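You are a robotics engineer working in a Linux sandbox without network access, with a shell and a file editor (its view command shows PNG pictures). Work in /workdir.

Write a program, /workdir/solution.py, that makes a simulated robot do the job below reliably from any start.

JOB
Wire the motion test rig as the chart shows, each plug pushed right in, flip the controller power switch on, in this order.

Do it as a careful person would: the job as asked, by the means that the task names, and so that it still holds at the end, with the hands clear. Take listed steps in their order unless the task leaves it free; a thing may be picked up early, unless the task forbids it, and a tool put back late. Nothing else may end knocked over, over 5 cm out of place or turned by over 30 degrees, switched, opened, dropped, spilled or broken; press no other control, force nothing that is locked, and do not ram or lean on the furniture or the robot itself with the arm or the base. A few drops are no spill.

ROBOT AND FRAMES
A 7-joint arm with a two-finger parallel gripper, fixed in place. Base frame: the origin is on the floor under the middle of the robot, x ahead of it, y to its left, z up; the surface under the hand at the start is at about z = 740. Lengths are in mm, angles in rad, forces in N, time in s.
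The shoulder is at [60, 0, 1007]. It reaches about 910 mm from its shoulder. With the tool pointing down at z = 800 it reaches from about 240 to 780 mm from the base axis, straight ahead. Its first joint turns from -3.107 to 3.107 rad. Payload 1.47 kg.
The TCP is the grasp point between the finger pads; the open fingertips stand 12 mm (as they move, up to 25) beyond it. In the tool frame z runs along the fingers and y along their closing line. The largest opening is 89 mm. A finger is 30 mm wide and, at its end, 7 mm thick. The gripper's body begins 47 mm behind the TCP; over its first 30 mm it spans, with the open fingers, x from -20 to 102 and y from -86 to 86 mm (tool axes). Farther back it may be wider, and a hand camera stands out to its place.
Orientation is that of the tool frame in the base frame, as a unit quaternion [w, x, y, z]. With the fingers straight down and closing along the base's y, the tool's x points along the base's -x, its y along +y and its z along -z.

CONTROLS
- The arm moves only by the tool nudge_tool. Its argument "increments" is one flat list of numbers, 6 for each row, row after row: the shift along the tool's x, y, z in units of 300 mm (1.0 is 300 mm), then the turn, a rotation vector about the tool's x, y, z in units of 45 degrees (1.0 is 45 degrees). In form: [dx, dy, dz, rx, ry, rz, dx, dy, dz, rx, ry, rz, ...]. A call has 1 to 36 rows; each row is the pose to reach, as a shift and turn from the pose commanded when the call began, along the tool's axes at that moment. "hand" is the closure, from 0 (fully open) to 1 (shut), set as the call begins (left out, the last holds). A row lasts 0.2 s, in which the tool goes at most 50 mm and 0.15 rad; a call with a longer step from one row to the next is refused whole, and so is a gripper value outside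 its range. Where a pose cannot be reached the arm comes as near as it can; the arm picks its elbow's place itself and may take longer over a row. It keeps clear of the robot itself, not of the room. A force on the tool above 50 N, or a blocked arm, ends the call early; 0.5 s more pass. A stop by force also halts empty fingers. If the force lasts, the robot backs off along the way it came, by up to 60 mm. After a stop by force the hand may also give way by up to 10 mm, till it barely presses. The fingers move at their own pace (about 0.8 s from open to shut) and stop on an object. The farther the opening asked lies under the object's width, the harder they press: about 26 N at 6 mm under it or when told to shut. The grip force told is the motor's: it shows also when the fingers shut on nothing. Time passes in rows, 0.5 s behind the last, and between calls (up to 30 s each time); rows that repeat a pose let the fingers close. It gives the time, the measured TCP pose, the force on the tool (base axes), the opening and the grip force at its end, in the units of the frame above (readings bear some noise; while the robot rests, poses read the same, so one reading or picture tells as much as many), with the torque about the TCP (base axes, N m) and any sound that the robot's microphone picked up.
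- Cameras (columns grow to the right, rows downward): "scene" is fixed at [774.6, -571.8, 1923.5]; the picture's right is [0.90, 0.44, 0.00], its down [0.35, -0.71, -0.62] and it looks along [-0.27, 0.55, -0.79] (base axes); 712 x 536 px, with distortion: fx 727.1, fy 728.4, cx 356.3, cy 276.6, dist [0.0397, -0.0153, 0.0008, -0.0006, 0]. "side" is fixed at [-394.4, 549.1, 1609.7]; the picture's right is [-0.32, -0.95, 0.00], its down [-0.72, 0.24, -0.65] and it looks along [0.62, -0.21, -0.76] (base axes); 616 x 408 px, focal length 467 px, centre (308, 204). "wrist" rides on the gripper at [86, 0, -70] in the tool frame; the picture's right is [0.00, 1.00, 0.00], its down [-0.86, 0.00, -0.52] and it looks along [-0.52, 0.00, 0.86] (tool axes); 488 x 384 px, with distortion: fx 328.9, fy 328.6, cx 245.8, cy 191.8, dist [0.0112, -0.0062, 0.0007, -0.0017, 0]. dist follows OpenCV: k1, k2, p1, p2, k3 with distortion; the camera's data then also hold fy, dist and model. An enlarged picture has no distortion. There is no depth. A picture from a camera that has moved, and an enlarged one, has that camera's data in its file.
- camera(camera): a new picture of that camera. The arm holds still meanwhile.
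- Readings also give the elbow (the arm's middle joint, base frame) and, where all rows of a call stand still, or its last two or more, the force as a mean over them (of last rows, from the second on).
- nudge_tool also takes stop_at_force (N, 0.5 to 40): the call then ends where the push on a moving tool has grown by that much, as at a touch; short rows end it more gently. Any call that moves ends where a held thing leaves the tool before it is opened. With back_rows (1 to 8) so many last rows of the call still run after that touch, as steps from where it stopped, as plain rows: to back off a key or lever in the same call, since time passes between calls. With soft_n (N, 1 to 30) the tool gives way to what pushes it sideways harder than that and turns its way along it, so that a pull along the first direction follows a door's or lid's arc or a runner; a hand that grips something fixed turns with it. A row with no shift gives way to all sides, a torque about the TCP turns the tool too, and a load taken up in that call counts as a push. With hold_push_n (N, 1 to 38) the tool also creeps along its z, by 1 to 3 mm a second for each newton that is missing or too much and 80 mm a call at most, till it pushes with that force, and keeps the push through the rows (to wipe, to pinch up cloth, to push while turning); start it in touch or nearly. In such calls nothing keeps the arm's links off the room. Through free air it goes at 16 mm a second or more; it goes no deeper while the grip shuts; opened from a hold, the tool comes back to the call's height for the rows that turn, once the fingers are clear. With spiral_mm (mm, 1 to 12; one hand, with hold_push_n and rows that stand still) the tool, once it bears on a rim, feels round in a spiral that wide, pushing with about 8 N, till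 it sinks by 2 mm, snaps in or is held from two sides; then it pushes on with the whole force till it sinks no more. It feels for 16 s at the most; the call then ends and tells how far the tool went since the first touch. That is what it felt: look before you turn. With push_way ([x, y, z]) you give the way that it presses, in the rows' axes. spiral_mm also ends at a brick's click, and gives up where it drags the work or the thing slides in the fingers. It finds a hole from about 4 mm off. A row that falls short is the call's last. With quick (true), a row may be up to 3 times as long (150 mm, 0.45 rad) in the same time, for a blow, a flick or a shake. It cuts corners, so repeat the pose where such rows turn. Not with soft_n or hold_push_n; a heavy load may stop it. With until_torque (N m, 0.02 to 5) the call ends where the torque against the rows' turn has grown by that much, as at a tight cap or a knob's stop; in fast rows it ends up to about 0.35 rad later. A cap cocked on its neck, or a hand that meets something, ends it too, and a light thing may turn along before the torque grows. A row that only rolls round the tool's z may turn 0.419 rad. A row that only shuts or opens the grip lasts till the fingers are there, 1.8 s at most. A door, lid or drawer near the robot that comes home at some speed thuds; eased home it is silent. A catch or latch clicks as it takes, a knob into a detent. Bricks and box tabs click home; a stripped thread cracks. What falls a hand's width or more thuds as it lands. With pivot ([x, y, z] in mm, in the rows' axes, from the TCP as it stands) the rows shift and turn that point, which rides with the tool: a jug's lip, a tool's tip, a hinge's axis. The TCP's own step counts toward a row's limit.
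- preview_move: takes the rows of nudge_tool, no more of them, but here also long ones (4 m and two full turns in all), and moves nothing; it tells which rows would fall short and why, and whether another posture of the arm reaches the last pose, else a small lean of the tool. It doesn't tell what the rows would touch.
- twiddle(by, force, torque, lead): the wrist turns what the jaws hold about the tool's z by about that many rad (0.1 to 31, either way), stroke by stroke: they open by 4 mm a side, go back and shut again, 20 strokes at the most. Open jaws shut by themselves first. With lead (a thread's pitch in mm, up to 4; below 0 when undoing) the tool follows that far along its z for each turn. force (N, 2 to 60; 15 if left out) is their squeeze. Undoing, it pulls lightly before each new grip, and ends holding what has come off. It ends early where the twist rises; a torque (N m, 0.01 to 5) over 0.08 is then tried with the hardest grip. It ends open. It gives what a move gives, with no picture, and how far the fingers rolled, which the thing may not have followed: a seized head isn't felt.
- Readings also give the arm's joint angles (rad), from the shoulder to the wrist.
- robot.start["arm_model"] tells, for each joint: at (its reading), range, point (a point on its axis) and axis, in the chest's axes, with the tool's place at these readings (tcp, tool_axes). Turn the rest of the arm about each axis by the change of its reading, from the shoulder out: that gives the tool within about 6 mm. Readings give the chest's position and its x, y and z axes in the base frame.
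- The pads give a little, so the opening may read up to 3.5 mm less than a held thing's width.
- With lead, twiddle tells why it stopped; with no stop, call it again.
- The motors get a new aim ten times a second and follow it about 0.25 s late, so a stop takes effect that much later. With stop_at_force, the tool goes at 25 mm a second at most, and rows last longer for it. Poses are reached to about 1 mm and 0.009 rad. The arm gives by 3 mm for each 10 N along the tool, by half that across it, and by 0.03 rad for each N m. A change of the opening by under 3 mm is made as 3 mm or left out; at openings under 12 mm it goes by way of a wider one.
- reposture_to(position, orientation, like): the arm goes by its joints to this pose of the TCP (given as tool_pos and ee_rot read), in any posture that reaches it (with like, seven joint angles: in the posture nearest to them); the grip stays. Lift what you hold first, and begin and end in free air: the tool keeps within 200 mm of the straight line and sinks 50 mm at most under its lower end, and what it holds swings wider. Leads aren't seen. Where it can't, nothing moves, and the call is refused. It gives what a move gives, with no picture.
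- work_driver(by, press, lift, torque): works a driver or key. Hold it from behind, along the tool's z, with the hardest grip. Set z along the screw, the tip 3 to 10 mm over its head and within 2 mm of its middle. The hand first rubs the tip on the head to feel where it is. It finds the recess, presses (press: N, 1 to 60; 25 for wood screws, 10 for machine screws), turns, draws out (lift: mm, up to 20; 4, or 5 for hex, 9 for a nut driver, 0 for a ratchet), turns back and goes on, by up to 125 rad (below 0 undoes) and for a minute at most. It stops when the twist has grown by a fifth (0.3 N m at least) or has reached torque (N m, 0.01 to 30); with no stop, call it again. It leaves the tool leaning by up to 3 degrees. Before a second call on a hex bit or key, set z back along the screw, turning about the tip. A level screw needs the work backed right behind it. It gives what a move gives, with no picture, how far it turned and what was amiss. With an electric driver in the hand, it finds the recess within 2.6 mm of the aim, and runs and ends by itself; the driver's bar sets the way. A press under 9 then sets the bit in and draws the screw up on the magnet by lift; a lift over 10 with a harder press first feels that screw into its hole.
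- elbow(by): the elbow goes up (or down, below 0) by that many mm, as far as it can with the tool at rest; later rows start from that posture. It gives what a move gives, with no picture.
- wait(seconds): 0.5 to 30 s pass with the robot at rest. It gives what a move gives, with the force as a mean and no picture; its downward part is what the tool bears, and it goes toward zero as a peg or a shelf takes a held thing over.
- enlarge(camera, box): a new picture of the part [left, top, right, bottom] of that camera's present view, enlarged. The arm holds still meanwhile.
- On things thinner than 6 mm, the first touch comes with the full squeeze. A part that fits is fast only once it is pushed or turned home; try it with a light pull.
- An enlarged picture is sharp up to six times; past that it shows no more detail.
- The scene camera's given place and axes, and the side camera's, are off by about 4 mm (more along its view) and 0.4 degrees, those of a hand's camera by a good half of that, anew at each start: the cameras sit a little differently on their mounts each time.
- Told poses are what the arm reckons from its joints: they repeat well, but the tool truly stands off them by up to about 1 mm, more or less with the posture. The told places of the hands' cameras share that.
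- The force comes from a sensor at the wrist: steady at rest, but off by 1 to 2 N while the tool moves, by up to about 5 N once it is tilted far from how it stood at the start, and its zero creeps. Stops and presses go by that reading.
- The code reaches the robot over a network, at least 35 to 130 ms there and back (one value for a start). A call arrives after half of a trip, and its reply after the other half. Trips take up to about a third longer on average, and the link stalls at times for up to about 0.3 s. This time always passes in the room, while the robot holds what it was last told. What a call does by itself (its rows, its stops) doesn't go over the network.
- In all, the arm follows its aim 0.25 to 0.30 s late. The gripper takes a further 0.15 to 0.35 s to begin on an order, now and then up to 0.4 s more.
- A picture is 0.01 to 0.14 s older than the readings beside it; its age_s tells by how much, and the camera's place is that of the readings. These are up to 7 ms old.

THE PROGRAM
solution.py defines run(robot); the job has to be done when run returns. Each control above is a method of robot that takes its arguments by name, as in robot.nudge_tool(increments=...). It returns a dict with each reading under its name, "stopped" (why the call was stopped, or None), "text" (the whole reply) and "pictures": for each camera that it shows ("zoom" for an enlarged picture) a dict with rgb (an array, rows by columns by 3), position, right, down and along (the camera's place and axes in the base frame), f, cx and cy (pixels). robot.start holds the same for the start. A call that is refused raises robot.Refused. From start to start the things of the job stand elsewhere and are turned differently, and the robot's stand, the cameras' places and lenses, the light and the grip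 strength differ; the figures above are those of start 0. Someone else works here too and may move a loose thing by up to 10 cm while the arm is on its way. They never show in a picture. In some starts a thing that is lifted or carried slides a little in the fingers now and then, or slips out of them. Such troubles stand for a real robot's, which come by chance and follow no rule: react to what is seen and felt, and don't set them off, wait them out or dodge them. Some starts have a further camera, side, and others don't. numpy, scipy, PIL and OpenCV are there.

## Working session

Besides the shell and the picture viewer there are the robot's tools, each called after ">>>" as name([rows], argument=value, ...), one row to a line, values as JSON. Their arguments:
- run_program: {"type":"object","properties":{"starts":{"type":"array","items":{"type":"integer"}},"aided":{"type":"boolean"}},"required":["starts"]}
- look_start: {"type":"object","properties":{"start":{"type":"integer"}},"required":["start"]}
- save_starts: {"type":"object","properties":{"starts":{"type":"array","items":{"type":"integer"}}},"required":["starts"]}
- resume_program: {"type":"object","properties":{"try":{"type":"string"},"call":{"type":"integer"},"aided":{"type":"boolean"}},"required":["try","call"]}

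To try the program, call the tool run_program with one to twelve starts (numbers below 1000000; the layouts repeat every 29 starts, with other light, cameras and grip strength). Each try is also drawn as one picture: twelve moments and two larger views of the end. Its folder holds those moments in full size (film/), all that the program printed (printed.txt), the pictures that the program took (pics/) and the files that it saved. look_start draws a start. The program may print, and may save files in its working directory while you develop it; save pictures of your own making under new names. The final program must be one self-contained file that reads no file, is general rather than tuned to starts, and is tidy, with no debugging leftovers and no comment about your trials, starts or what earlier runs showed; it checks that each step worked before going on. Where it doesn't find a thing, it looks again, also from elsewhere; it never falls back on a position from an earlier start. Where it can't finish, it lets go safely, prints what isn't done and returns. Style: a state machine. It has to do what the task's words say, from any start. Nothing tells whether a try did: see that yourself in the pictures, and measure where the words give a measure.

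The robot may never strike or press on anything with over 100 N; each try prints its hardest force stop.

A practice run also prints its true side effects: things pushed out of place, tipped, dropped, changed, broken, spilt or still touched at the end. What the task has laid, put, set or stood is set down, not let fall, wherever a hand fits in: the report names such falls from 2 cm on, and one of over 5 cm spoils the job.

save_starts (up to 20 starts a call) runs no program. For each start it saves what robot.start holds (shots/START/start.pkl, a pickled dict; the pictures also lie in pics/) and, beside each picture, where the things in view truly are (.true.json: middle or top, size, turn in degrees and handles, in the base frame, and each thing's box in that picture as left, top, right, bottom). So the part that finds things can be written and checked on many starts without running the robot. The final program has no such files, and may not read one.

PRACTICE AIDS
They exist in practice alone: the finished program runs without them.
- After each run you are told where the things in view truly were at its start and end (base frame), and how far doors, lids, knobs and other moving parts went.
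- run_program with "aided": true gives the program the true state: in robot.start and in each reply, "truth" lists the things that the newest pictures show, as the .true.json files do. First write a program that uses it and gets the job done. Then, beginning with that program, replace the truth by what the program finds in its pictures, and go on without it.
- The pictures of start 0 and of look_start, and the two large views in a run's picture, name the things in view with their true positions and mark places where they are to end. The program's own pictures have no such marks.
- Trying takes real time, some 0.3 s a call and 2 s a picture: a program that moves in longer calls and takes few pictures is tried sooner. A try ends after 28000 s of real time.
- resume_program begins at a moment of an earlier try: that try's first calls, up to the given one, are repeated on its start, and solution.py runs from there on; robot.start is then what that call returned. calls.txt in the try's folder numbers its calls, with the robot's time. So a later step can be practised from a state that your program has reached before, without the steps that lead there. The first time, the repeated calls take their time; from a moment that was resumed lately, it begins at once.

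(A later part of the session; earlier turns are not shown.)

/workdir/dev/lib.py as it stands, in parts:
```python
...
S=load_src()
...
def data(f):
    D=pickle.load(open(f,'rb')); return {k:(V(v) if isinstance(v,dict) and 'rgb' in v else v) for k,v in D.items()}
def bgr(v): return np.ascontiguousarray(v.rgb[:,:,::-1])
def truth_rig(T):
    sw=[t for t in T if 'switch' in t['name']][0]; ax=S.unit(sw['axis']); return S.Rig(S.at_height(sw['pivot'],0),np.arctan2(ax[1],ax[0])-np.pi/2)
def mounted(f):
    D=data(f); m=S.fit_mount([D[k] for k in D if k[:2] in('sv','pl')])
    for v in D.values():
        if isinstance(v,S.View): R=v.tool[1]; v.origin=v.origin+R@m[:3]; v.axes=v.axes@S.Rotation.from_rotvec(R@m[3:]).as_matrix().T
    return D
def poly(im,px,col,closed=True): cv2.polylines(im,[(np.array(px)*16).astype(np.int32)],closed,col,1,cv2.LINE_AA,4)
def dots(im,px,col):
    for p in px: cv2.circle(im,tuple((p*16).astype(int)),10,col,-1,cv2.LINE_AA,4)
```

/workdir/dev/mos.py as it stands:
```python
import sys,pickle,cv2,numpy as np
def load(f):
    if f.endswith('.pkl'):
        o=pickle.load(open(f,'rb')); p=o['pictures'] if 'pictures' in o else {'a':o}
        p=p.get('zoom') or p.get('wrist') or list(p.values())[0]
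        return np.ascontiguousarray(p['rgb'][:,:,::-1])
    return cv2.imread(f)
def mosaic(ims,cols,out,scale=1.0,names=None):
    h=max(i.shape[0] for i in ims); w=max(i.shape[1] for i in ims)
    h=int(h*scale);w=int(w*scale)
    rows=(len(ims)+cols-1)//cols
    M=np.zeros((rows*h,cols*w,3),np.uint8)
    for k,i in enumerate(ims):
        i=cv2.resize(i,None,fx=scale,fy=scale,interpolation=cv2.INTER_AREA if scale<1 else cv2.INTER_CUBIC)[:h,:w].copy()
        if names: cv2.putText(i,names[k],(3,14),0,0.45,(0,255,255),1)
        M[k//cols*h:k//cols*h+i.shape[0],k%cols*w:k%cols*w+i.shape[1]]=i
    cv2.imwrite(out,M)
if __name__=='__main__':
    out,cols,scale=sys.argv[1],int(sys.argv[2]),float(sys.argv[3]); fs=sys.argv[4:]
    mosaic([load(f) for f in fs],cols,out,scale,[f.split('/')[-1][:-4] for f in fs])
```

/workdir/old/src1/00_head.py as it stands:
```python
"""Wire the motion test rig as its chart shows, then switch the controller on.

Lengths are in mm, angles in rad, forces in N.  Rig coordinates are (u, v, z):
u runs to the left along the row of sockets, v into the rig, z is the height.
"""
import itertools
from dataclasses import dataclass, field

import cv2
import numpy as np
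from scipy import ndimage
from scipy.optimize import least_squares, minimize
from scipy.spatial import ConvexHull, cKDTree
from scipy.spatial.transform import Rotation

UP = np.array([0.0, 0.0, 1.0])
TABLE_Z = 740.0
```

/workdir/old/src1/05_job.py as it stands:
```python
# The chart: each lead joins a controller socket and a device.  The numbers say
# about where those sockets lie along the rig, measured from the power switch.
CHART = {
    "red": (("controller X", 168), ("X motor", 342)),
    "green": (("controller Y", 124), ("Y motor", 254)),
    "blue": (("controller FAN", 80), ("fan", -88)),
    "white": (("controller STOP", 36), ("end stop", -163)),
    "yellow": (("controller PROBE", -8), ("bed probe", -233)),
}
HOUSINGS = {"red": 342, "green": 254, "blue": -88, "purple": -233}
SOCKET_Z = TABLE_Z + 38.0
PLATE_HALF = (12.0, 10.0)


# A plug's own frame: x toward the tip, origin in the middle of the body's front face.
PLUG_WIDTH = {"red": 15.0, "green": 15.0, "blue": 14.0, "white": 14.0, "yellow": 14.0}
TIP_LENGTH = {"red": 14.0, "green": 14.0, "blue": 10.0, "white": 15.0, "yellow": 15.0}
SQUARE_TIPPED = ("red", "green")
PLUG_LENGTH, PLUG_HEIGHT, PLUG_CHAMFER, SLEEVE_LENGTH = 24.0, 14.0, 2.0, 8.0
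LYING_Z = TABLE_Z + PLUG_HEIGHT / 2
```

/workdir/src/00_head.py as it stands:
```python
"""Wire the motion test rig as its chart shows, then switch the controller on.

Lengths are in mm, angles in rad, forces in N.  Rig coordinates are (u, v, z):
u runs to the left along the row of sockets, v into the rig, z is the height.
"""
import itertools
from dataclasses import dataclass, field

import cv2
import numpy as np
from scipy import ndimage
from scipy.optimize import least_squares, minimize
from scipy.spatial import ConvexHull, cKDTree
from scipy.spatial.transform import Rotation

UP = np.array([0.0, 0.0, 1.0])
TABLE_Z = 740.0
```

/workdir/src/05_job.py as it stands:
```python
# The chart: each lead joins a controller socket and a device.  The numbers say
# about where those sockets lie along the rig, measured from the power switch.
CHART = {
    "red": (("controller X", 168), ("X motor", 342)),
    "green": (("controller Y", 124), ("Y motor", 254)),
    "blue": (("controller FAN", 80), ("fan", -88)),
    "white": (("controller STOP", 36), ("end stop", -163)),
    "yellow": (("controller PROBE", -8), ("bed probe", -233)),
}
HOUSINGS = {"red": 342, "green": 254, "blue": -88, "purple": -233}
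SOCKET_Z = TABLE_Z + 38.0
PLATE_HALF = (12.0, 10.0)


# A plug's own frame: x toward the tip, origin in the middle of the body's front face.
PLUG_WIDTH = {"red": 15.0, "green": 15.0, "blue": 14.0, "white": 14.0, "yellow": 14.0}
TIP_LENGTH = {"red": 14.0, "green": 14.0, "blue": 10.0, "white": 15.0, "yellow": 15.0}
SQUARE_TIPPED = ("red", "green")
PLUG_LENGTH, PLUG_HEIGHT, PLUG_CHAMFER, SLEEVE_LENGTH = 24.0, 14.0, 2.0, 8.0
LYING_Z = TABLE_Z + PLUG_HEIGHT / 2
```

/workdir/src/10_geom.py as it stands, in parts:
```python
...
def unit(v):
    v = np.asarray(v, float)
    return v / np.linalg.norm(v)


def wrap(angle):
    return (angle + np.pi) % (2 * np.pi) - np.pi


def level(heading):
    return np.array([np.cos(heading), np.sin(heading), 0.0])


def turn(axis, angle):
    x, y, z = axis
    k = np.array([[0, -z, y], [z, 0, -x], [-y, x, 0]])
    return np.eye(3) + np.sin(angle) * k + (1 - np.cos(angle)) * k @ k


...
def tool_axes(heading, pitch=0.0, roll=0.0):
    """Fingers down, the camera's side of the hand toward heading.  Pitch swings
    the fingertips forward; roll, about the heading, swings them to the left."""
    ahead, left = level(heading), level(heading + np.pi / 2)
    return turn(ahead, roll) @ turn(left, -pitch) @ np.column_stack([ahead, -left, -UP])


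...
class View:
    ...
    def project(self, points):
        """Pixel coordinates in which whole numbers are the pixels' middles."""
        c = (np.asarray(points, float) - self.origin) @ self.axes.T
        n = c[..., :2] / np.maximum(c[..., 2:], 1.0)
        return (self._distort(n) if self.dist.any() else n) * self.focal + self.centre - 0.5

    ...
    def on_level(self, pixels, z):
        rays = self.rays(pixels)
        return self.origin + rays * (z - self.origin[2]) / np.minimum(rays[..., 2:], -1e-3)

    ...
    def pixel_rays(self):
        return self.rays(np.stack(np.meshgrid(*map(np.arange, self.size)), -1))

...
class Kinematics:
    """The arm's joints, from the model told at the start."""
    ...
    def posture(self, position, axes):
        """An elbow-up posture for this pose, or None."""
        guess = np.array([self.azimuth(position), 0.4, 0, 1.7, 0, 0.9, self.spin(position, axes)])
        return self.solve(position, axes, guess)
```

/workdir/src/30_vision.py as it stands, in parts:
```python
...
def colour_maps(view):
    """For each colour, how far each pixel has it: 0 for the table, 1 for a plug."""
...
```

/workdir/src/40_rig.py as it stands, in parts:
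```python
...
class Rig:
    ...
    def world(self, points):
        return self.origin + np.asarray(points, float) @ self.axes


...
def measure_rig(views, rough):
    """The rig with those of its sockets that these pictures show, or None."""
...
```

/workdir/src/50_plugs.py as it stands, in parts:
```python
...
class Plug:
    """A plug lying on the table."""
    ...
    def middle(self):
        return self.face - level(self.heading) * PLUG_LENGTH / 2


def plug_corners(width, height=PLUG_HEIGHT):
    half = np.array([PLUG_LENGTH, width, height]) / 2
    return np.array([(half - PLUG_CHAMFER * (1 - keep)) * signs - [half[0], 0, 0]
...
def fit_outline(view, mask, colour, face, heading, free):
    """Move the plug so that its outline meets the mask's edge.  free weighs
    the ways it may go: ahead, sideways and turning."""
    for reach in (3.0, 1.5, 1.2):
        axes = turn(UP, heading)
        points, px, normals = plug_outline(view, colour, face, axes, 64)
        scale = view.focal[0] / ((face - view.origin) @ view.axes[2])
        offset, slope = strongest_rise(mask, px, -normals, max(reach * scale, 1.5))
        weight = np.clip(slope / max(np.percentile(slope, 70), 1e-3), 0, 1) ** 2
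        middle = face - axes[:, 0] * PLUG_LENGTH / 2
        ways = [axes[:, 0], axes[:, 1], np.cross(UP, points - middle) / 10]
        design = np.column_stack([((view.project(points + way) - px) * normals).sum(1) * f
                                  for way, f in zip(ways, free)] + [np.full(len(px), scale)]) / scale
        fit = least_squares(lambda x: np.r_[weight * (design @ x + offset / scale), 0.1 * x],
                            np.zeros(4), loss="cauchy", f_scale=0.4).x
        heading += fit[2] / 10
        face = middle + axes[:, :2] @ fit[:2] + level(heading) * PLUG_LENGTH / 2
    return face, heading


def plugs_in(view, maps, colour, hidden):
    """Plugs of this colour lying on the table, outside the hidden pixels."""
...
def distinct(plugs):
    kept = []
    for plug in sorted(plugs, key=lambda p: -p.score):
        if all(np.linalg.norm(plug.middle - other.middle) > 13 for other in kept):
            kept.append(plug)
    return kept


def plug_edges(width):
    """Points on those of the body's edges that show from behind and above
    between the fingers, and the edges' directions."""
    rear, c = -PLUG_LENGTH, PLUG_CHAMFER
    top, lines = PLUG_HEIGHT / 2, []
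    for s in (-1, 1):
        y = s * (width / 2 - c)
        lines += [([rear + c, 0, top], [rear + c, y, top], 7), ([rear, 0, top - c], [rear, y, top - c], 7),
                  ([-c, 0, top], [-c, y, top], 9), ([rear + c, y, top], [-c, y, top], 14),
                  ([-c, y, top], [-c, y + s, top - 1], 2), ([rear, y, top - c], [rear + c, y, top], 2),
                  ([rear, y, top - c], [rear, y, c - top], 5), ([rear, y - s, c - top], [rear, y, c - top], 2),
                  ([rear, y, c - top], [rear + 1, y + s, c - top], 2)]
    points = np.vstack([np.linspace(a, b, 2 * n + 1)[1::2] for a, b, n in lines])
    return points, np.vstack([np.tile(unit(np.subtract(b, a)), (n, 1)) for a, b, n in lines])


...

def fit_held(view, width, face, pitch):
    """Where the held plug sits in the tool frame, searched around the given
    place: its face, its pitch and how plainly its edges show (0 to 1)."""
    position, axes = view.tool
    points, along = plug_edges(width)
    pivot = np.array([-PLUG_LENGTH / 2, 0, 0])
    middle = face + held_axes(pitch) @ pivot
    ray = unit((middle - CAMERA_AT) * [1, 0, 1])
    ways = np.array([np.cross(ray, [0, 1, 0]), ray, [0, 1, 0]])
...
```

View /workdir/view/a.png

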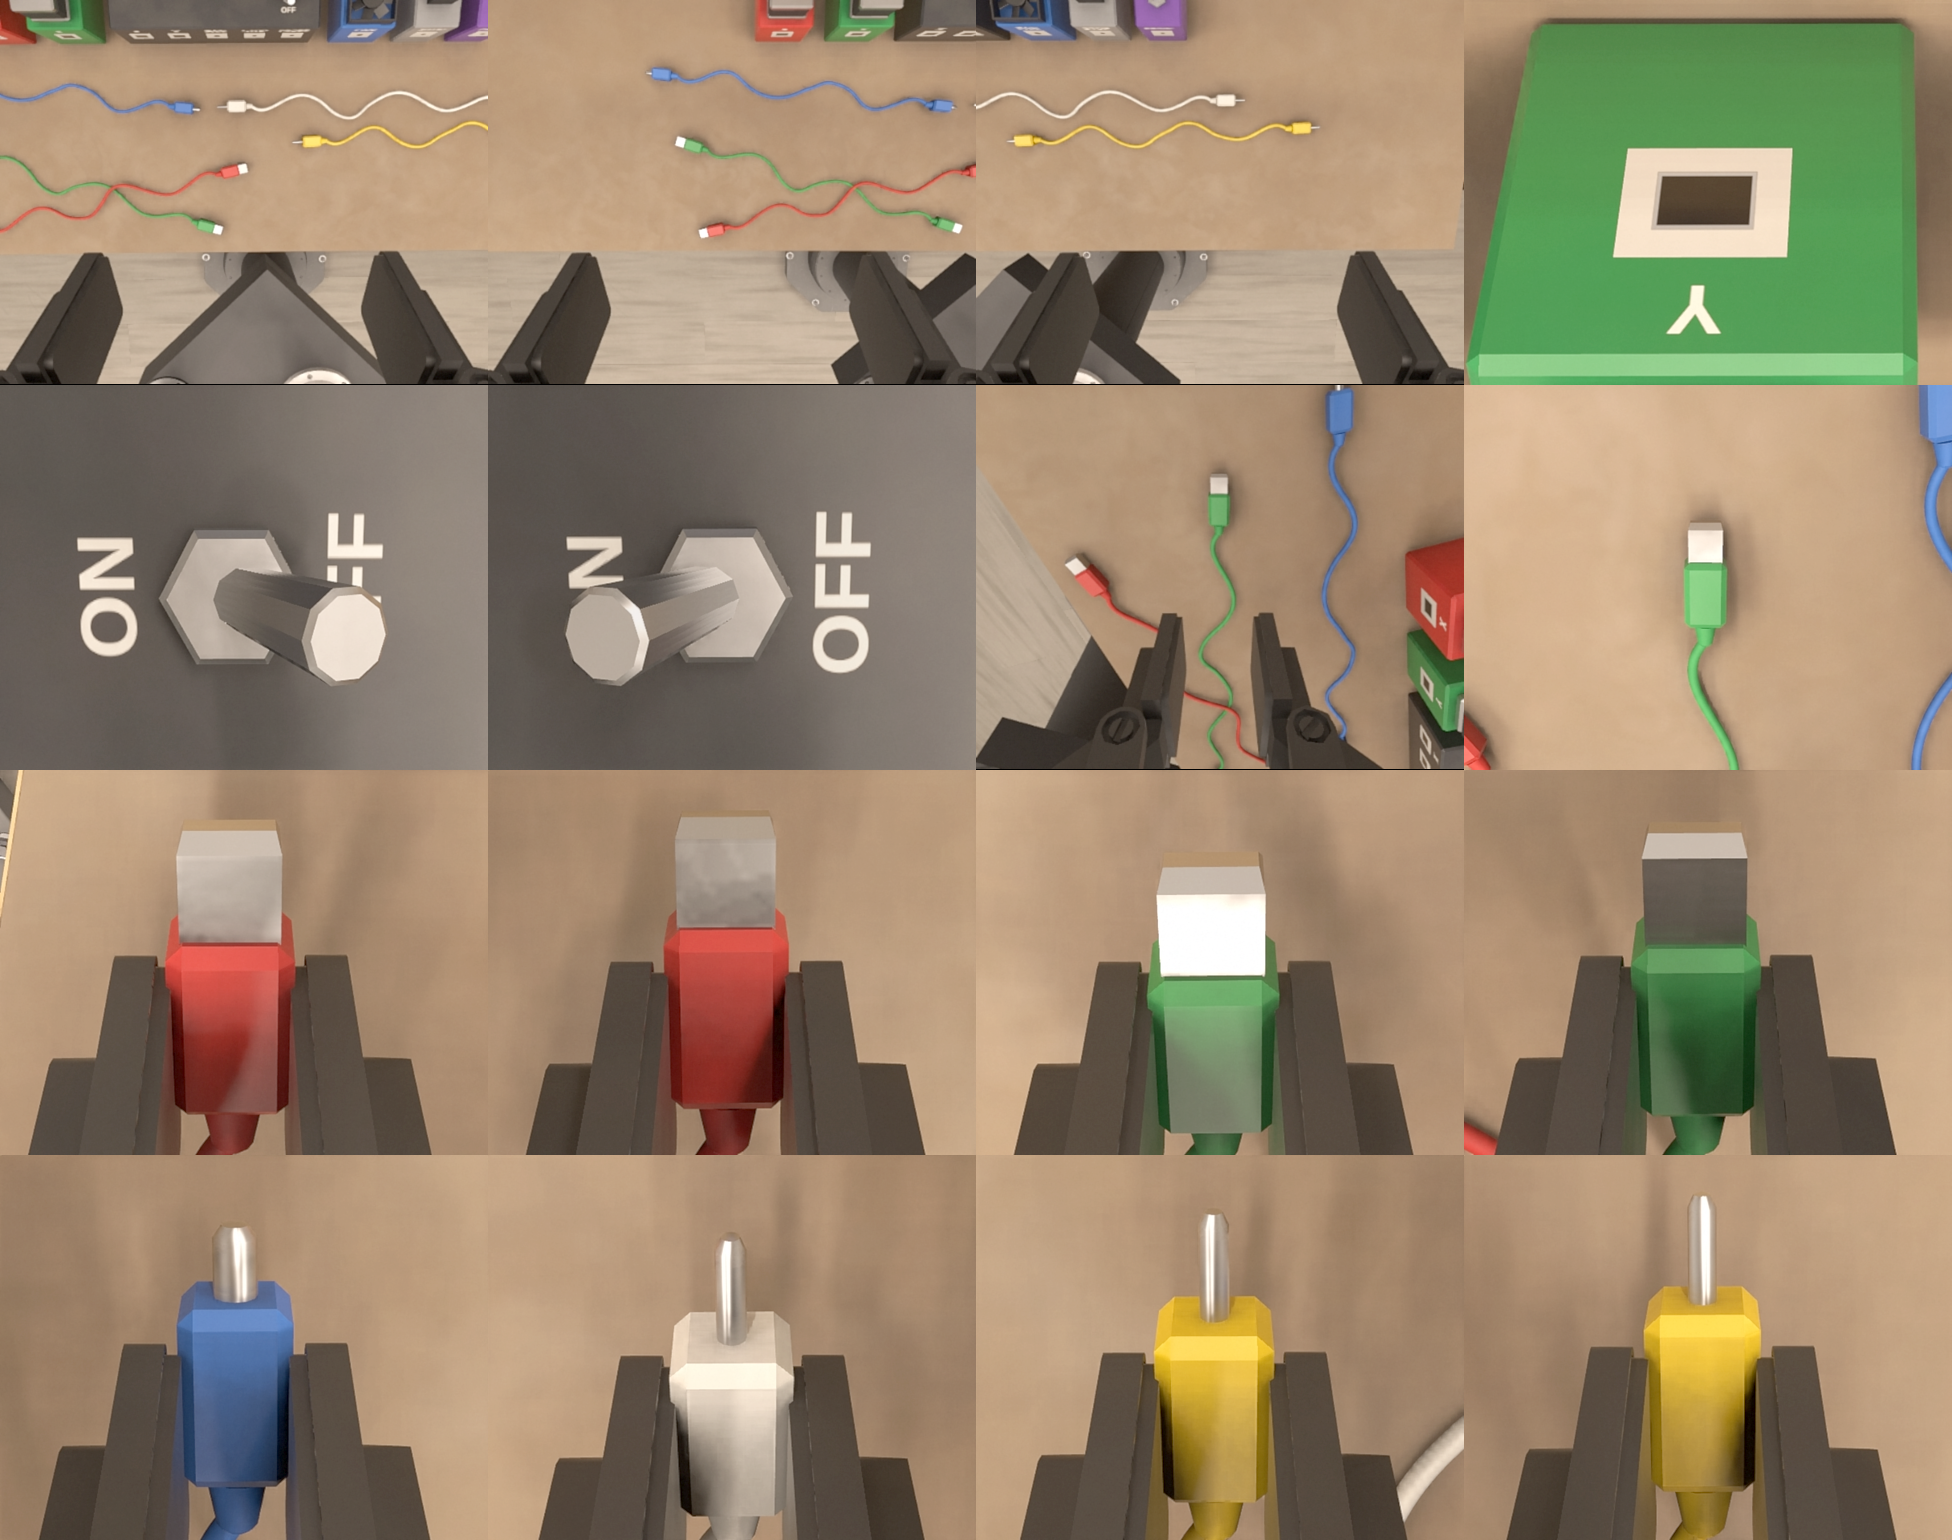

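```bash
cd /workdir; python3 - <<'E'
s=open('src/50_plugs.py').read()
a=s.index('def plug_edges'); b=s.index('def fit_held')
s=s[:a]+'''def plug_edges(colour):
    """Points on those of the plug's edges that show from ahead and above,
    and the edges' directions."""
    c, top, lines = PLUG_CHAMFER, PLUG_HEIGHT / 2, []
    length, half_width, half_height = TIPS[colour]
    for s in (-1, 1):
        y, side, tip = s * (PLUG_WIDTH[colour] / 2 - c), s * PLUG_WIDTH[colour] / 2, s * half_width
        lines += [([c - PLUG_LENGTH, 0, top], [c - PLUG_LENGTH, y, top], 7), ([-c, 0, top], [-c, y, top], 6),
                  ([0, 0, top - c], [0, y, top - c], 6), ([c - PLUG_LENGTH, y, top], [-c, y, top], 12),
                  ([-c, y, top], [-c, side, top - c], 2), ([0, y, top - c], [-c, side, top - c], 2),
                  ([-c, side, top - c], [-c, side, c - top], 4)]
        if colour in SQUARE_TIPPED:
            end = length - 3
            lines += [([2, tip, half_height], [end, tip, half_height], 6),
                      ([end, 0, half_height], [end, tip, half_height], 6)]
        else:
            lines += [([0, y, c - top], [-c, side, c - top], 2), ([0, tip + s, c - top], [0, y, c - top], 3),
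                      ([length / 2, tip, 0], [length - 2, tip, 0], 5)]
    points = np.vstack([np.linspace(a, b, 2 * n + 1)[1::2] for a, b, n in lines])
    return points, np.vstack([np.tile(unit(np.subtract(b, a)), (n, 1)) for a, b, n in lines])


def held_axes(pitch):
    """A level plug's axes in the frame of a tool that is pitched so."""
    return np.diag([1.0, -1.0, -1.0]) @ turn([0, 1, 0], pitch)


'''+s[b:]
s=s.replace('def fit_held(view, width, face, pitch)','def fit_held(view, colour, face, pitch)').replace('plug_edges(width)','plug_edges(colour)')
open('src/50_plugs.py','w').write(s)
s=open('src/05_job.py').read()
s=s.replace('TIP_LENGTH = {"red": 14.0, "green": 14.0, "blue": 10.0, "white": 15.0, "yellow": 15.0}','''TIPS = {    # length, half width, half height
    "red": (14.0, 5.8, 4.0), "green": (14.0, 5.8, 4.0), "blue": (10.0, 2.75, 2.75),
    "white": (15.0, 1.75, 1.75), "yellow": (15.0, 1.75, 1.75)}''')
open('src/05_job.py','w').write(s)
E
cat > dev/p5.py <<'E'
import sys; sys.path.insert(0,'dev')
from lib import *; import time
ims=[]; rng=np.random.default_rng(0)
for f in sorted(glob.glob('runs/010*/data.pkl')):
    D=mounted(f)
    for k in D:
        if not k.startswith('ih'): continue
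        v=D[k]; col=v.name.split()[0]; gp,gR=v.grasp
        hz=D['hz'+k[2:]]; maps=S.colour_maps(hz); P=S.plugs_in(hz,maps,col,np.zeros(hz.rgb.shape[:2],bool))
        t=[x for x in D['start']['truth'] if 'plug' in x['name']][int(k[2:])]; h=np.radians(t['yaw']+90)
        s=[(((p.face-v.face)@S.turn(S.UP,h))[:2].round(1).tolist(),round(float(np.degrees(S.wrap(p.heading-h))),1),round(float(p.score),2)) for p in P]
        exp=((P[0].face if P else v.face)-gp)@gR; exp[1]=0
        face,pitch,q=S.fit_held(v,col,exp,v.pitch)
        d=np.array([rng.uniform(-5,5),0,rng.uniform(-3,3)]); dp=rng.uniform(-.25,.25)
        f2,p2,q2=S.fit_held(v,col,exp+d,v.pitch+dp)
        print(f[9:16],k,col,s,exp.round(1),'| held',(face-exp).round(1),round(pitch-v.pitch,3),v.pitch,round(q,2),'| pert',(f2-exp).round(1),round(p2-v.pitch,3),round(q2,2))
        im=(255*(bgr(v)/255.)**0.6).astype(np.uint8); pts,_=S.plug_edges(col); dots(im,v.project(v.tool[0]+(face+pts@S.held_axes(pitch).T)@v.tool[1].T),(255,255,0)); ims.append(im[:,124:364])
mosaic(ims,8,'view/a.png',1)
E
python3 dev/p5.py
```

```text
start11 ih0 red [([-1.3, 1.7], 0.1, 1.14)] [18.1  0.  23.7] | held [ 2.5 -0.8  1.5] 0.018 0.12 0.74 | pert [ 2.5 -0.8  1.6] 0.019 0.74
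start11 ih1 red [([-1.4, -1.3], 0.0, 1.19)] [16.9  0.  29. ] | held [1.8 0.7 1.1] 0.058 0.25 0.75 | pert [1.7 0.7 1.1] 0.059 0.73
start11 ih3 green [([-1.8, -0.9], -0.6, 0.99)] [17.6  0.  21.2] | held [3.3 1.1 1.1] -0.001 0 0.78 | pert [3.4 1.1 1.1] -0.004 0.78
start11 ih6 white [([-1.6, 1.2], 0.7, 0.8)] [17.4  0.  23.8] | held [ 2.5 -0.6  0.9] 0.016 0.12 0.76 | pert [ 2.5 -0.6  0.8] 0.015 0.74
start11 ih7 white [([-0.6, -0.5], 0.3, 0.97)] [17.4  0.  28.9] | held [1.2 0.8 1.7] -0.003 0.25 0.71 | pert [ 3.1  0.9 -1.2] 0.014 0.7
start11 ih8 yellow [([0.5, 1.6], 0.1, 1.3)] [19.5  0.  22.2] | held [ 1.3 -1.2  1. ] -0.008 0 0.8 | pert [ 1.1 -1.2  1.2] -0.006 0.79
start11 ih9 yellow [([0.0, -1.3], -0.8, 1.3)] [19.2  0.  24.7] | held [0.1 1.1 1.1] 0.01 0.12 0.77 | pert [-0.2  1.1  1.5] 0.014 0.76
start25 ih0 red [([-2.9, -0.4], 0.0, 1.13)] [15.7  0.  23.8] | held [3.  1.2 0.4] -0.001 0.12 0.72 | pert [3.  1.2 0.4] -0.001 0.71
start25 ih1 red [([-2.2, 0.4], 0.2, 1.19)] [16.3  0.  27.4] | held [ 1.3 -0.6  1.2] 0.059 0.25 0.69 | pert [ 1.4 -0.6  1.1] 0.057 0.68
start25 ih2 green [([-3.1, -1.0], -0.4, 0.98)] [15.4  0.  20.8] | held [2.7 0.5 0.3] 0.001 0 0.8 | pert [ 3.1  0.6 -0.2] -0.005 0.8
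start25 ih3 green [([-2.9, 0.6], -0.3, 1.11)] [15.9  0.  23.1] | held [ 2.  -0.4  0.8] 0.008 0.12 0.81 | pert [ 2.  -0.4  0.8] 0.007 0.81
start25 ih5 blue [([-1.7, 1.0], -0.4, 1.22)] [17.   0.  28.1] | held [ 0.2 -0.6  1.1] -0.003 0.25 0.74 | pert [ 0.2 -0.6  1.1] -0.003 0.73
start25 ih6 white [([-2.8, -0.9], 0.1, 0.74)] [17.   0.  20.7] | held [2.4 0.8 0.7] -0.007 0 0.71 | pert [2.5 0.8 0.6] -0.008 0.71
start25 ih8 yellow [([-0.2, -0.7], 0.9, 1.04)] [19.5  0.  24.8] | held [-0.4  0.9  0.5] 0.0 0.12 0.8 | pert [-1.1  0.9  1.3] 0.011 0.8
start25 ih9 yellow [([-1.3, 1.1], 0.4, 1.21)] [17.1  0.  28.4] | held [ 0.8 -0.3 -0.1] 0.021 0.25 0.75 | pert [ 0.9 -0.3 -0.3] 0.019 0.75
```

View /workdir/view/a.png

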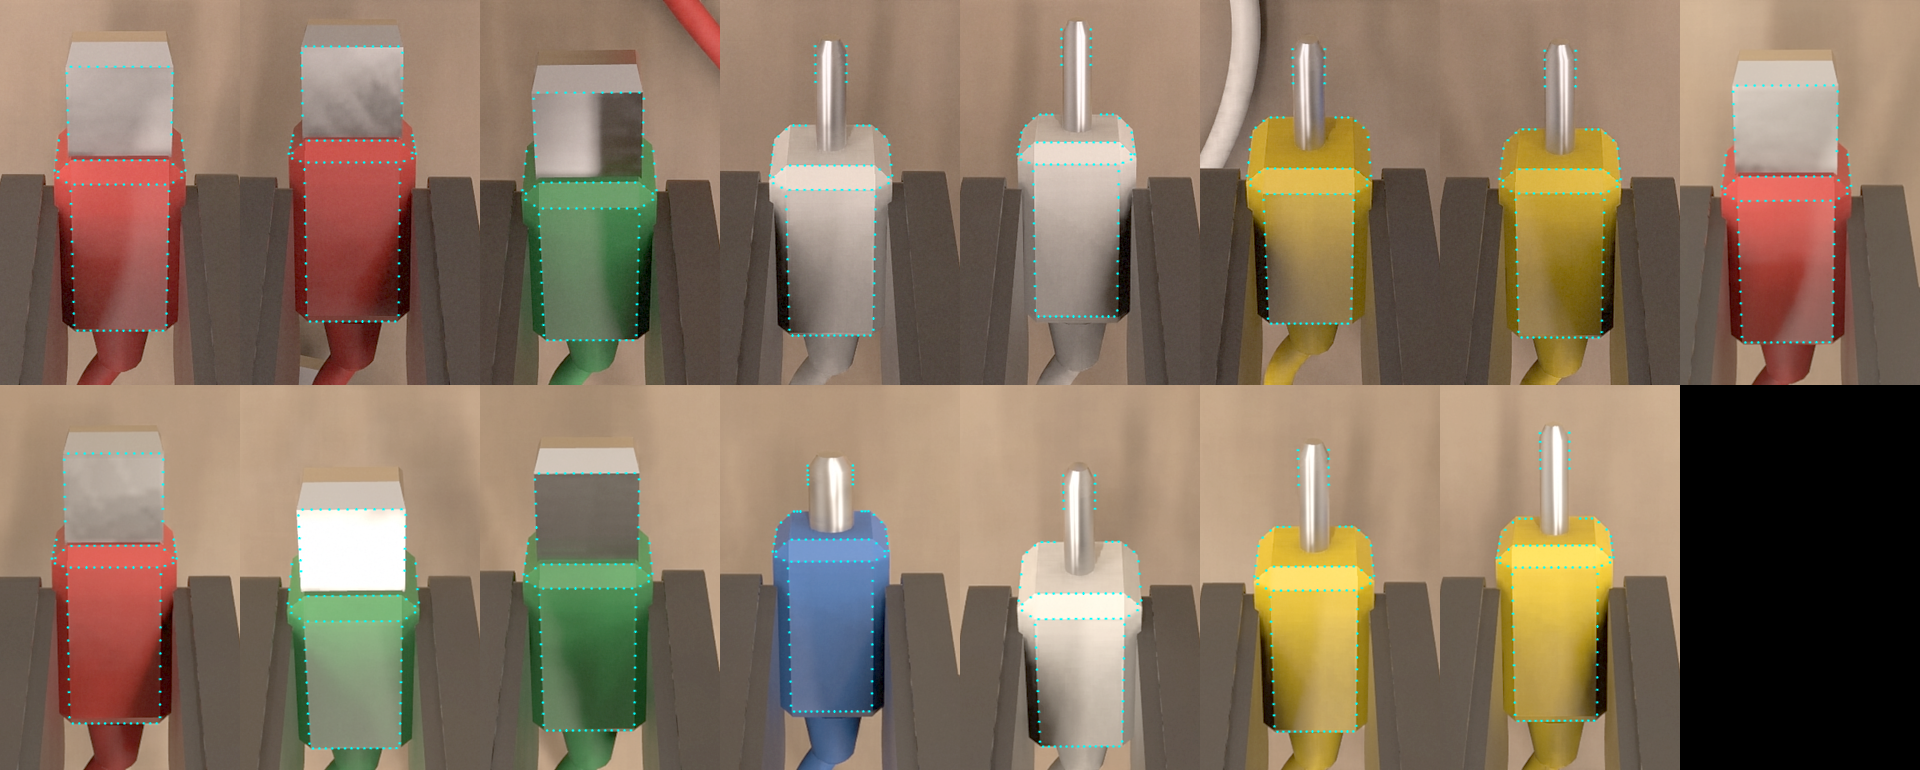

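```bash
cd /workdir; python3 - <<'E'
s=open('src/50_plugs.py').read()
s=s.replace("lines += [([c - PLUG_LENGTH, 0, top], [c - PLUG_LENGTH, y, top], 7),","lines += [([-PLUG_LENGTH, 0, top - c], [-PLUG_LENGTH, y, top - c], 7),")
s=s.replace('''        middle = face - axes[:, 0] * PLUG_LENGTH / 2
        ways''','''        weight[(points - face) @ axes[:, 0] > -PLUG_CHAMFER / 2] *= 0.2    # the tip hides part of the front
        middle = face - axes[:, 0] * PLUG_LENGTH / 2
        ways''')
s=s.replace('''        return self.face - level(self.heading) * PLUG_LENGTH / 2
''','''        return self.face - level(self.heading) * PLUG_LENGTH / 2

    def local(self, points):
        return (points - self.face) @ turn(UP, self.heading)
''')
open('src/50_plugs.py','w').write(s)
s=open('src/05_job.py').read()
s=s.replace('1.75, 1.75','1.65, 1.65').replace('2.75, 2.75','2.65, 2.65')
s=s.replace('HOUSINGS =','SOCKET_COLOUR = {name: colour for colour, ends in CHART.items() for name, _ in ends}\nHOUSINGS =')
open('src/05_job.py','w').write(s)
E
cat > src/60_table.py <<'E'


# ------------------------------------------------------------------- table

# The rig's solid parts: u from, u to, v from, v to, height over the table.
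BLOCKS = np.array([
    (-260, 372, 0, 85, 67),                                  # housings
    (-116, -60, 3, 62, 82), (-180, -146, 10, 50, 82),        # fan, end stop
    (-245, -221, 14, 46, 122), (-10, 10, 12, 48, 90),        # probe, switch
    (231, 277, 7, 55, 108), (319, 365, 7, 55, 108),          # motors
    (245, 263, 20, 42, 126), (333, 351, 20, 42, 126),        # their shafts
    (-220, 380, 110, 400, 270),                              # chart
], float)
CORD_RADIUS = 2.5
CORD_Z = TABLE_Z + CORD_RADIUS
PAD_HALF, PAD_THICKNESS, FINGER_REACH = 15.0, 7.0, 25.3


def corners_of(blocks):
    return (np.column_stack([blocks[:, 0], blocks[:, 2], np.full(len(blocks), TABLE_Z - 50)]),
            np.column_stack([blocks[:, 1], blocks[:, 3], TABLE_Z + blocks[:, 4]]))


def gap_to(blocks, points):
    """How far the nearest of the points stays from the blocks."""
    low, high = corners_of(blocks)
    return np.maximum(low - points[:, None], points[:, None] - high).max(-1).min()


@functools.lru_cache(maxsize=None)
def hand_points(opening):
    """Points on the outside of the hand, in the tool frame."""
    points = []
    for z in np.r_[np.arange(FINGER_REACH, -72, -4), 17]:
        outer = np.interp(-z, [-17.1, -17, 22, 37, 47], [PAD_THICKNESS, 14.5, 17, 37, 51])
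        spread = np.interp(-z, [22, 47], [opening / 2, 7 + opening / 4])
        depth = PAD_HALF if z > -18 else 20
        points += [(x, s * (spread + y), z) for x in np.linspace(-depth, depth, 5)
                   for y in (0, outer / 2, outer) for s in (-1, 1)]
    points += [(s * x, y, z) for x, z in ((25, -48), (32, -62), (38, -76), (55, -86), (55, -120))
               for y in np.linspace(-51, 51, 11) for s in (-1, 1)]
    points += [(x, y, -62) for x in np.linspace(38, 109, 9) for y in (-20, -7, 7, 20)]
    return np.array(points)


def hidden_in(view, rig, blocks):
    """The pixels in which the fingers or the blocks hide the table."""
    rays, origin = view.pixel_rays()[::2, ::2] @ rig.axes.T, rig.local(view.origin)
    hidden = np.zeros(rays.shape[:2], bool)
    for low, high in zip(*corners_of(blocks)):
        low[2] = TABLE_Z + (high[2] - TABLE_Z - 18) * (high[1] <= 0)    # plugs in sockets overhang
        ends = (np.array([low - 1, high + 1]) - origin)[:, None, None] / (rays + 1e-9)
        hidden |= np.maximum(ends.min(0).max(-1), 0) < ends.max(0).min(-1)
    hidden = cv2.resize(hidden.astype(np.uint8), tuple(map(int, view.size)), interpolation=cv2.INTER_NEAREST)
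    position, axes = view.tool
    reach = np.interp(view.opening, [26, 49, 89], [FINGER_REACH, 23, 12.3])
    for s in (-1, 1):
        finger = np.array([(x, s * (view.opening / 2 + y), z) for x in (-PAD_HALF, PAD_HALF)
                           for y, z in ((0, reach), (8, reach), (15, reach - 8), (0, -30), (40, -30))])
        cv2.fillConvexPoly(hidden, cv2.convexHull(view.project(position + finger @ axes.T).astype(np.int32)), 1)
    return hidden > 0


class Table:
    """The loose plugs and the cords, as some pictures show them."""

    def __init__(self, views, rig, filled):
        self.rig = rig
        us = [rig.local(rig.sockets[name])[0] for name in filled]
        self.blocks = np.vstack([BLOCKS] + [(u - 8, u + 8, -PLUG_LENGTH - SLEEVE_LENGTH, 0, 46) for u in us])
        plugs, cords = [], {colour: [] for colour in CHART}
        for view in views:
            maps, hidden = colour_maps(view), hidden_in(view, rig, self.blocks)
            near_table = cv2.blur(maps["table"], (2 * int(view.focal[0] / 40) + 1,) * 2) > 0.12
            for colour in CHART:
                plugs += plugs_in(view, maps, colour, hidden)
                points = view.on_level(np.argwhere((maps[colour] > 0.55) & near_table & ~hidden)[:, ::-1], CORD_Z)
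                cords[colour].append(np.round(points / 2) * 2)
        self.plugs = distinct(plugs)
        self.cords = {colour: np.unique(np.vstack(points), axis=0) for colour, points in cords.items()}

    def plugs_of(self, colour):
        return [plug for plug in self.plugs if plug.colour == colour]

    def clearance(self, position, axes, opening, ignore=None):
        """How far the hand stays from the rig and from the plugs."""
        points = position + hand_points(opening) @ axes.T
        gaps = [gap_to(self.blocks, self.rig.local(points)) - 2]
        for plug in self.plugs:
            if plug is not ignore and np.linalg.norm(plug.middle - position) < 100:
                block = np.array([[-PLUG_LENGTH - SLEEVE_LENGTH, TIPS[plug.colour][0], -7.5, 7.5, PLUG_HEIGHT]])
                gaps.append(gap_to(block, plug.local(points) + LYING_Z * UP))
        return min(gaps)

    def cords_at(self, frame, along, across, skip=None):
        """The area of cord on both sides of a frame's axis, within these ranges."""
        count = 0
        for colour, points in self.cords.items():
            if colour != skip:
                x, y, _ = frame.local(points).T
                count += ((x > along[0]) & (x < along[1]) & (abs(y) > across[0]) & (abs(y) < across[1])).sum()
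        return 4 * count

    def trace(self, plug):
        """Places along the plug's cord, each heading toward the plug."""
        points, found, blind = self.cords[plug.colour][:, :2], [], 0
        here, heading = plug.face - level(plug.heading) * (PLUG_LENGTH + SLEEVE_LENGTH), plug.heading
        while len(found) < 30 and blind < 4:
            offsets = here[:2] - points
            angles = wrap(np.arctan2(offsets[:, 1], offsets[:, 0]) - heading)
            near = (abs(np.linalg.norm(offsets, axis=1) - 7) < 3) & (abs(angles) < 1.0)
            blind = 0 if near.sum() >= 3 else blind + 1
            if not blind:
                heading += np.median(angles[near])
            here = here - level(heading) * 6
            found.append(Plug(plug.colour, here, heading, float(not blind)))
        return [Plug(b.colour, b.face, np.arctan2(*(a.face - c.face)[1::-1]), 1.0)
                for a, b, c in zip(found, found[2:], found[4:]) if a.score and b.score and c.score]
E
cat > src/70_plan.py <<'E'


# ---------------------------------------------------------------- planning

CARRY_Z = SOCKET_Z + 13.0
CARRY_V = -85.0
PITCHES = (0.0, 0.12, 0.22, 0.34)


@dataclass
class Grasp:
    """How the hand comes down on a plug or a cord."""
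    target: Plug
    pitch: float
    roll: float
    opening: float
    setback: float    # of the pads behind the plug's face
    lift: float       # of the fingertips over the table
    cost: float = 0.0

    @property
    def axes(self):
        return tool_axes(self.target.heading, self.pitch, self.roll)

    @property
    def upward(self):
        return turn(level(self.target.heading), self.roll) @ UP

    @property
    def position(self):
        axes, outer = self.axes, self.opening / 2 + PAD_THICKNESS
        position = self.target.face - level(self.target.heading) * self.setback - axes @ [PAD_HALF, 0, FINGER_REACH]
        lowest = position[2] + min(axes[2] @ [-PAD_HALF, y, FINGER_REACH] for y in (-outer, outer))
        return position + self.upward * (TABLE_Z + self.lift - lowest) / self.upward[2]


@dataclass
class Hold:
    """How a plug sits in the hand: its face in the tool frame, and the tool's
    pitch that makes it level."""
    face: np.ndarray
    pitch: float

    def pose(self, face, heading, roll=0.0):
        axes = tool_axes(heading, self.pitch, roll)
        return face - axes @ self.face, axes


def hold_of(grasp, position):
    return Hold((grasp.target.face - position) @ grasp.axes * [1, 0, 1], grasp.pitch)


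def can_insert(kin, table, socket, hold):
    position, axes = hold.pose(table.rig.sockets[socket], table.rig.heading)
    points = table.rig.local(position + hand_points(14) @ axes.T)
    return gap_to(BLOCKS, points) > 1.5 and kin.posture(position + 8 * level(table.rig.heading), axes) is not None


def cords_in_way(table, grasp):
    """The area of cord that the fingers would land on or pinch."""
    plug, half = grasp.target, PLUG_WIDTH[grasp.target.colour] / 2
    along = (-grasp.setback - 2 * PAD_HALF - 1, -grasp.setback + 1)
    on_top = table.cords_at(plug, (max(along[0], -PLUG_LENGTH - 3), along[1]), (-1, half - 2), plug.colour)
    if grasp.lift > 2 * CORD_RADIUS:
        return on_top
    outer = grasp.opening / 2 + PAD_THICKNESS + 1
    return (on_top + table.cords_at(plug, along, (half + 1, half + 9), plug.colour)
            + table.cords_at(plug, along, (half + 9, outer)))


def plan_grasp(kin, table, plug, socket):
    """The best way to take this plug, or None.  One that cannot go on to the
    socket costs more, as the plug has to be laid down and taken again."""
    away = -np.sign(np.sin(plug.heading - table.rig.heading))
    ways = [(0.0, 26, 4, 1.8, 0.0), (0.0, 21, 4, 1.8, 0.3), (0.0, 21, 10, 1.8, 0.7), (0.0, 24, 4, 6.0, 1.5),
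            (0.0, 24, 10, 6.0, 2.0)] + [(away * r, 23, 4, 1.2, 0.5 + 5 * r) for r in (0.1, 0.2, 0.28, 0.36, 0.44, 0.5)]
    grasps = []
    for pitch in PITCHES:
        upright = Grasp(plug, pitch, 0.0, 26, 4, 1.8)
        direct = can_insert(kin, table, socket, hold_of(upright, upright.position))
        grasps += [Grasp(plug, pitch, roll, opening, setback, lift, cost + 2 * pitch + 4 * (not direct))
                   for roll, opening, setback, lift, cost in ways
                   if pitch <= 0.12 or (lift < 2 * CORD_RADIUS and abs(roll) <= 0.2)]
    for grasp in sorted(grasps, key=lambda g: g.cost):
        if (cords_in_way(table, grasp) <= 20
                and table.clearance(grasp.position, grasp.axes, grasp.opening, plug) > 1
                and kin.posture(grasp.position, grasp.axes) is not None):
            return grasp
    return None


def plan_tug(kin, table, plug):
    """A place where the plug's cord can be pinched, or None."""
    for spot in table.trace(plug):
        for roll in (0.0, -0.1 * np.sign(np.sin(spot.heading - table.rig.heading))):
            grasp = Grasp(spot, 0.0, roll, 18, -PAD_HALF, 0.8)
            if (table.cords_at(spot, (-17, 17), (-1, 18), plug.colour) <= 8
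                    and table.cords_at(spot, (-16, 16), (9, 17)) <= 24
                    and table.clearance(grasp.position, grasp.axes, grasp.opening) > 1
                    and kin.posture(grasp.position, grasp.axes) is not None):
                return grasp
    return None


def distance_to_path(point, path):
    a, run = path[:-1, :2], np.diff(path[:, :2], axis=0)
    k = np.clip(((point[:2] - a) * run).sum(1) / ((run ** 2).sum(1) + 1e-9), 0, 1)
    return np.linalg.norm(a + k[:, None] * run - point[:2], axis=1).min()


def other_end(socket):
    return next(name for name, _ in CHART[SOCKET_COLOUR[socket]] if name != socket)


def hindrance(table, filled, plug, socket):
    """How much the cord would lie in the way of the other loose plugs."""
    rig = table.rig
    u = rig.local(rig.sockets[socket])[0]
    partners = [p for p in table.plugs_of(plug.colour) if p is not plug]
    path = [(u, 0), (u, -75)]
    if other_end(socket) in filled:
        far = rig.local(rig.sockets[other_end(socket)])[0]
        path += [(0.75 * u + 0.25 * far, -135), (0.25 * u + 0.75 * far, -135), (far, -75)]
    elif partners:
        far = rig.local(partners[0].middle)[:2]
        path += [(u + 60 * np.sign(far[0] - u), -125), path[1] + unit(far - path[1]) * 280]
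    path, total = np.array(path, float), 0.0
    for other in table.plugs:
        if other.colour != plug.colour:
            place = rig.local(other.middle)
            total += (3 * np.exp(-(distance_to_path(place, path[:2]) / 55) ** 4)
                      + 1.5 * np.exp(-(distance_to_path(place, path) / 40) ** 2))
    return total


def pairings(table, filled):
    """Loose plugs with the sockets they should go to: a lead's left end to its
    left socket, so that the cord does not cross itself."""
    rig = table.rig
    for colour, ends in CHART.items():
        sockets = [name for name, _ in sorted(ends, key=lambda end: end[1]) if name not in filled]
        plugs = sorted(table.plugs_of(colour)[:len(sockets)], key=lambda p: rig.local(p.middle)[0])
        if len(plugs) == 1 and np.sin(plugs[0].heading - rig.heading) > 0:
            sockets = sockets[-1:]
        yield from zip(plugs, sockets)


def free_spot(kin, table, plug, hold, socket, filled):
    """Where on the table the held plug can be laid down and taken again easily."""
    rig, best, best_cost = table.rig, plug, np.inf
    u, anchor = rig.local(plug.face)[0], rig.sockets[other_end(socket)]
    for du, v in itertools.product(range(-120, 121, 20), range(-220, -90, 15)):
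        spot = Plug(plug.colour, rig.world([u + du, v, LYING_Z]), plug.heading, 1.0)
        cost = np.linalg.norm(spot.face - plug.face) + 0.3 * np.linalg.norm(spot.face - rig.sockets[socket])
        cost += 2 * table.cords_at(spot, (-45, 22), (-1, 30), plug.colour)
        if other_end(socket) in filled:
            cost += 10 * max(0.0, np.linalg.norm(spot.face - anchor) - 280)
        if cost < best_cost:
            pose = hold.pose(spot.face, spot.heading)
            if table.clearance(*pose, 26, plug) > 6 and kin.posture(*pose) is not None:
                best, best_cost = spot, cost
    return best
E
sed -i 's/^import itertools/import functools\nimport itertools\nfrom collections import Counter/' src/00_head.py
cat > dev/t1.py <<'E'
import sys; sys.path.insert(0,'dev')
from lib import *; import time
ims=[]
for f in sorted(glob.glob('runs/010*/data.pkl')):
    D=mounted(f); rig=truth_rig(D['start']['truth']); rig.origin=rig.world([0,-30,0]); rig=S.measure_rig([D[f'pl{k}'] for k in range(4)],rig); K=S.Kinematics(D['start'])
    print({k:rig.local(v).round(1).tolist() for k,v in rig.sockets.items()})
    t=time.time(); T=S.Table([D[f'sv{k}'] for k in range(3)],rig,[]); print('table',time.time()-t)
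    t=time.time()
    for p,s in S.pairings(T,[]):
        g=S.plan_grasp(K,T,p,s); tg=S.plan_tug(K,T,p)
        print(p.colour,rig.local(p.middle)[:2].round(),round(np.degrees(S.wrap(p.heading-rig.heading))),round(p.score,2),s,g and (g.pitch,g.roll,g.opening,g.setback,g.lift,round(g.cost,2)),round(S.hindrance(T,[],p,s),2),tg and rig.local(tg.target.face).round())
    print('plan',time.time()-t,len(T.plugs))
    ims.append(draw_table(T))
mosaic(ims,1,'view/a.png',1)
E
cat >> dev/lib.py <<'E'
COL={'red':(60,60,255),'green':(60,200,60),'blue':(255,120,40),'white':(255,255,255),'yellow':(0,220,240)}
def draw_table(T,k=1.3):
    im=np.full((int(460*k),int(1250*k),3),50,np.uint8); rig=T.rig
    px=lambda P:(np.array([680,110])-np.asarray(P)[...,:2])*k
    for b in T.blocks: poly(im,px([(b[0],b[2]),(b[1],b[2]),(b[1],b[3]),(b[0],b[3])]),(150,150,150))
    for c,P in T.cords.items():
        for p in px(rig.local(P)).astype(int): cv2.circle(im,tuple(p),1,tuple(int(.7*x) for x in COL[c]),-1)
    for p in T.plugs:
        poly(im,px(rig.local(p.face+np.array([(0,8,0),(14,0,0),(0,-8,0),(-24,-8,0),(-24,8,0)])@S.turn(S.UP,p.heading).T)),COL[p.colour])
        for s in T.trace(p): dots(im,px(rig.local([s.face])),(255,0,255))
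    return im
E
python3 dev/t1.py
```

```text
{'controller X': [167.8, -0.2, 778.0], 'X motor': [341.6, -0.0, 778.0], 'controller Y': [123.9, -0.0, 778.0], 'Y motor': [254.2, 0.3, 778.0], 'controller FAN': [80.4, 0.1, 778.0], 'fan': [-87.7, -0.1, 778.0], 'controller STOP': [36.2, -0.0, 778.0], 'end stop': [-162.5, 0.0, 778.0], 'controller PROBE': [-7.8, -0.2, 778.0], 'bed probe': [-232.3, 0.2, 778.0]}
table 1.0142056941986084
red [  45. -150.] -80 1.27 controller X (0.0, 0.0, 26, 4, 1.8, 0.0) 0.02 [ 129. -176.  747.]
red [ 406. -210.] 101 1.24 X motor (0.12, 0.0, 26, 4, 1.8, 0.24) 5.1 [ 364. -206.  747.]
green [ 109. -143.] -93 1.2 controller Y (0.0, 0.0, 21, 4, 1.8, 0.3) 1.05 [ 152. -138.  747.]
green [ 474. -131.] 88 1.22 Y motor (0.12, 0.0, 26, 4, 1.8, 0.24) 1.04 [ 431. -136.  747.]
blue [ 11. -26.] -86 1.26 fan (0.0, np.float64(0.36), 23, 4, 1.2, 2.3) 7.89 [ 97. -43. 747.]
blue [377. -43.] 92 1.28 controller FAN (0.0, np.float64(-0.28), 23, 4, 1.2, 1.9) 6.52 None
white [-296.  -74.] -87 1.12 end stop (0.0, 0.0, 26, 4, 1.8, 0.0) 4.55 [-181.  -91.  747.]
white [ 69. -96.] 93 1.15 controller STOP (0.0, 0.0, 26, 4, 1.8, 0.0) 5.97 [ 32. -99. 747.]
yellow [-397. -134.] -98 1.25 bed probe (0.12, 0.0, 26, 4, 1.8, 0.24) 1.88 [-355. -124.  747.]
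yellow [-36. -80.] 79 1.28 controller PROBE (0.0, 0.0, 24, 4, 6.0, 1.5) 4.67 [-78. -89. 747.]
plan 0.25980305671691895 11
{'controller X': [167.3, -0.1, 778.0], 'X motor': [341.2, -0.2, 778.0], 'controller Y': [123.7, 0.0, 778.0], 'Y motor': [253.5, -0.1, 778.0], 'controller FAN': [79.7, -0.2, 778.0], 'fan': [-88.6, 0.1, 778.0], 'controller STOP': [35.8, 0.2, 778.0], 'end stop': [-163.7, -0.2, 778.0], 'controller PROBE': [-8.0, 0.3, 778.0], 'bed probe': [-233.4, -0.3, 778.0]}
table 1.088693618774414
red [  69. -165.] -77 1.26 controller X (0.0, 0.0, 26, 4, 1.8, 0.0) 2.85 [ 112. -172.  747.]
red [ 424. -250.] 103 1.25 X motor (0.12, 0.0, 26, 4, 1.8, 0.24) 0.1 [ 382. -243.  747.]
green [ 105. -241.] -108 1.12 controller Y (0.0, 0.0, 26, 4, 1.8, 0.0) 5.01 [ 145. -226.  747.]
green [ 453. -132.] 73 1.16 Y motor (0.12, 0.0, 26, 4, 1.8, 0.24) 0.09 [ 413. -147.  747.]
blue [128. -81.] -97 1.26 fan (0.0, 0.0, 26, 4, 1.8, 0.0) 3.02 [170. -73. 747.]
blue [491. -41.] 84 1.24 controller FAN (0.12, 0.0, 26, 4, 1.8, 0.24) 4.09 [449. -48. 747.]
white [-307.  -75.] -90 1.1 end stop (0.0, 0.0, 26, 4, 1.8, 0.0) 2.79 [-264.  -72.  747.]
white [ 58. -80.] 90 1.16 controller STOP (0.0, 0.0, 26, 4, 1.8, 0.0) 1.5 [ 16. -82. 747.]
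yellow [-407. -110.] -88 1.26 bed probe (0.12, 0.0, 26, 4, 1.8, 0.24) 0.87 [-364. -109.  747.]
yellow [ -42. -125.] 92 1.21 controller PROBE (0.0, 0.0, 26, 4, 1.8, 0.0) 1.24 [ -84. -127.  747.]
plan 0.15279126167297363 10
```

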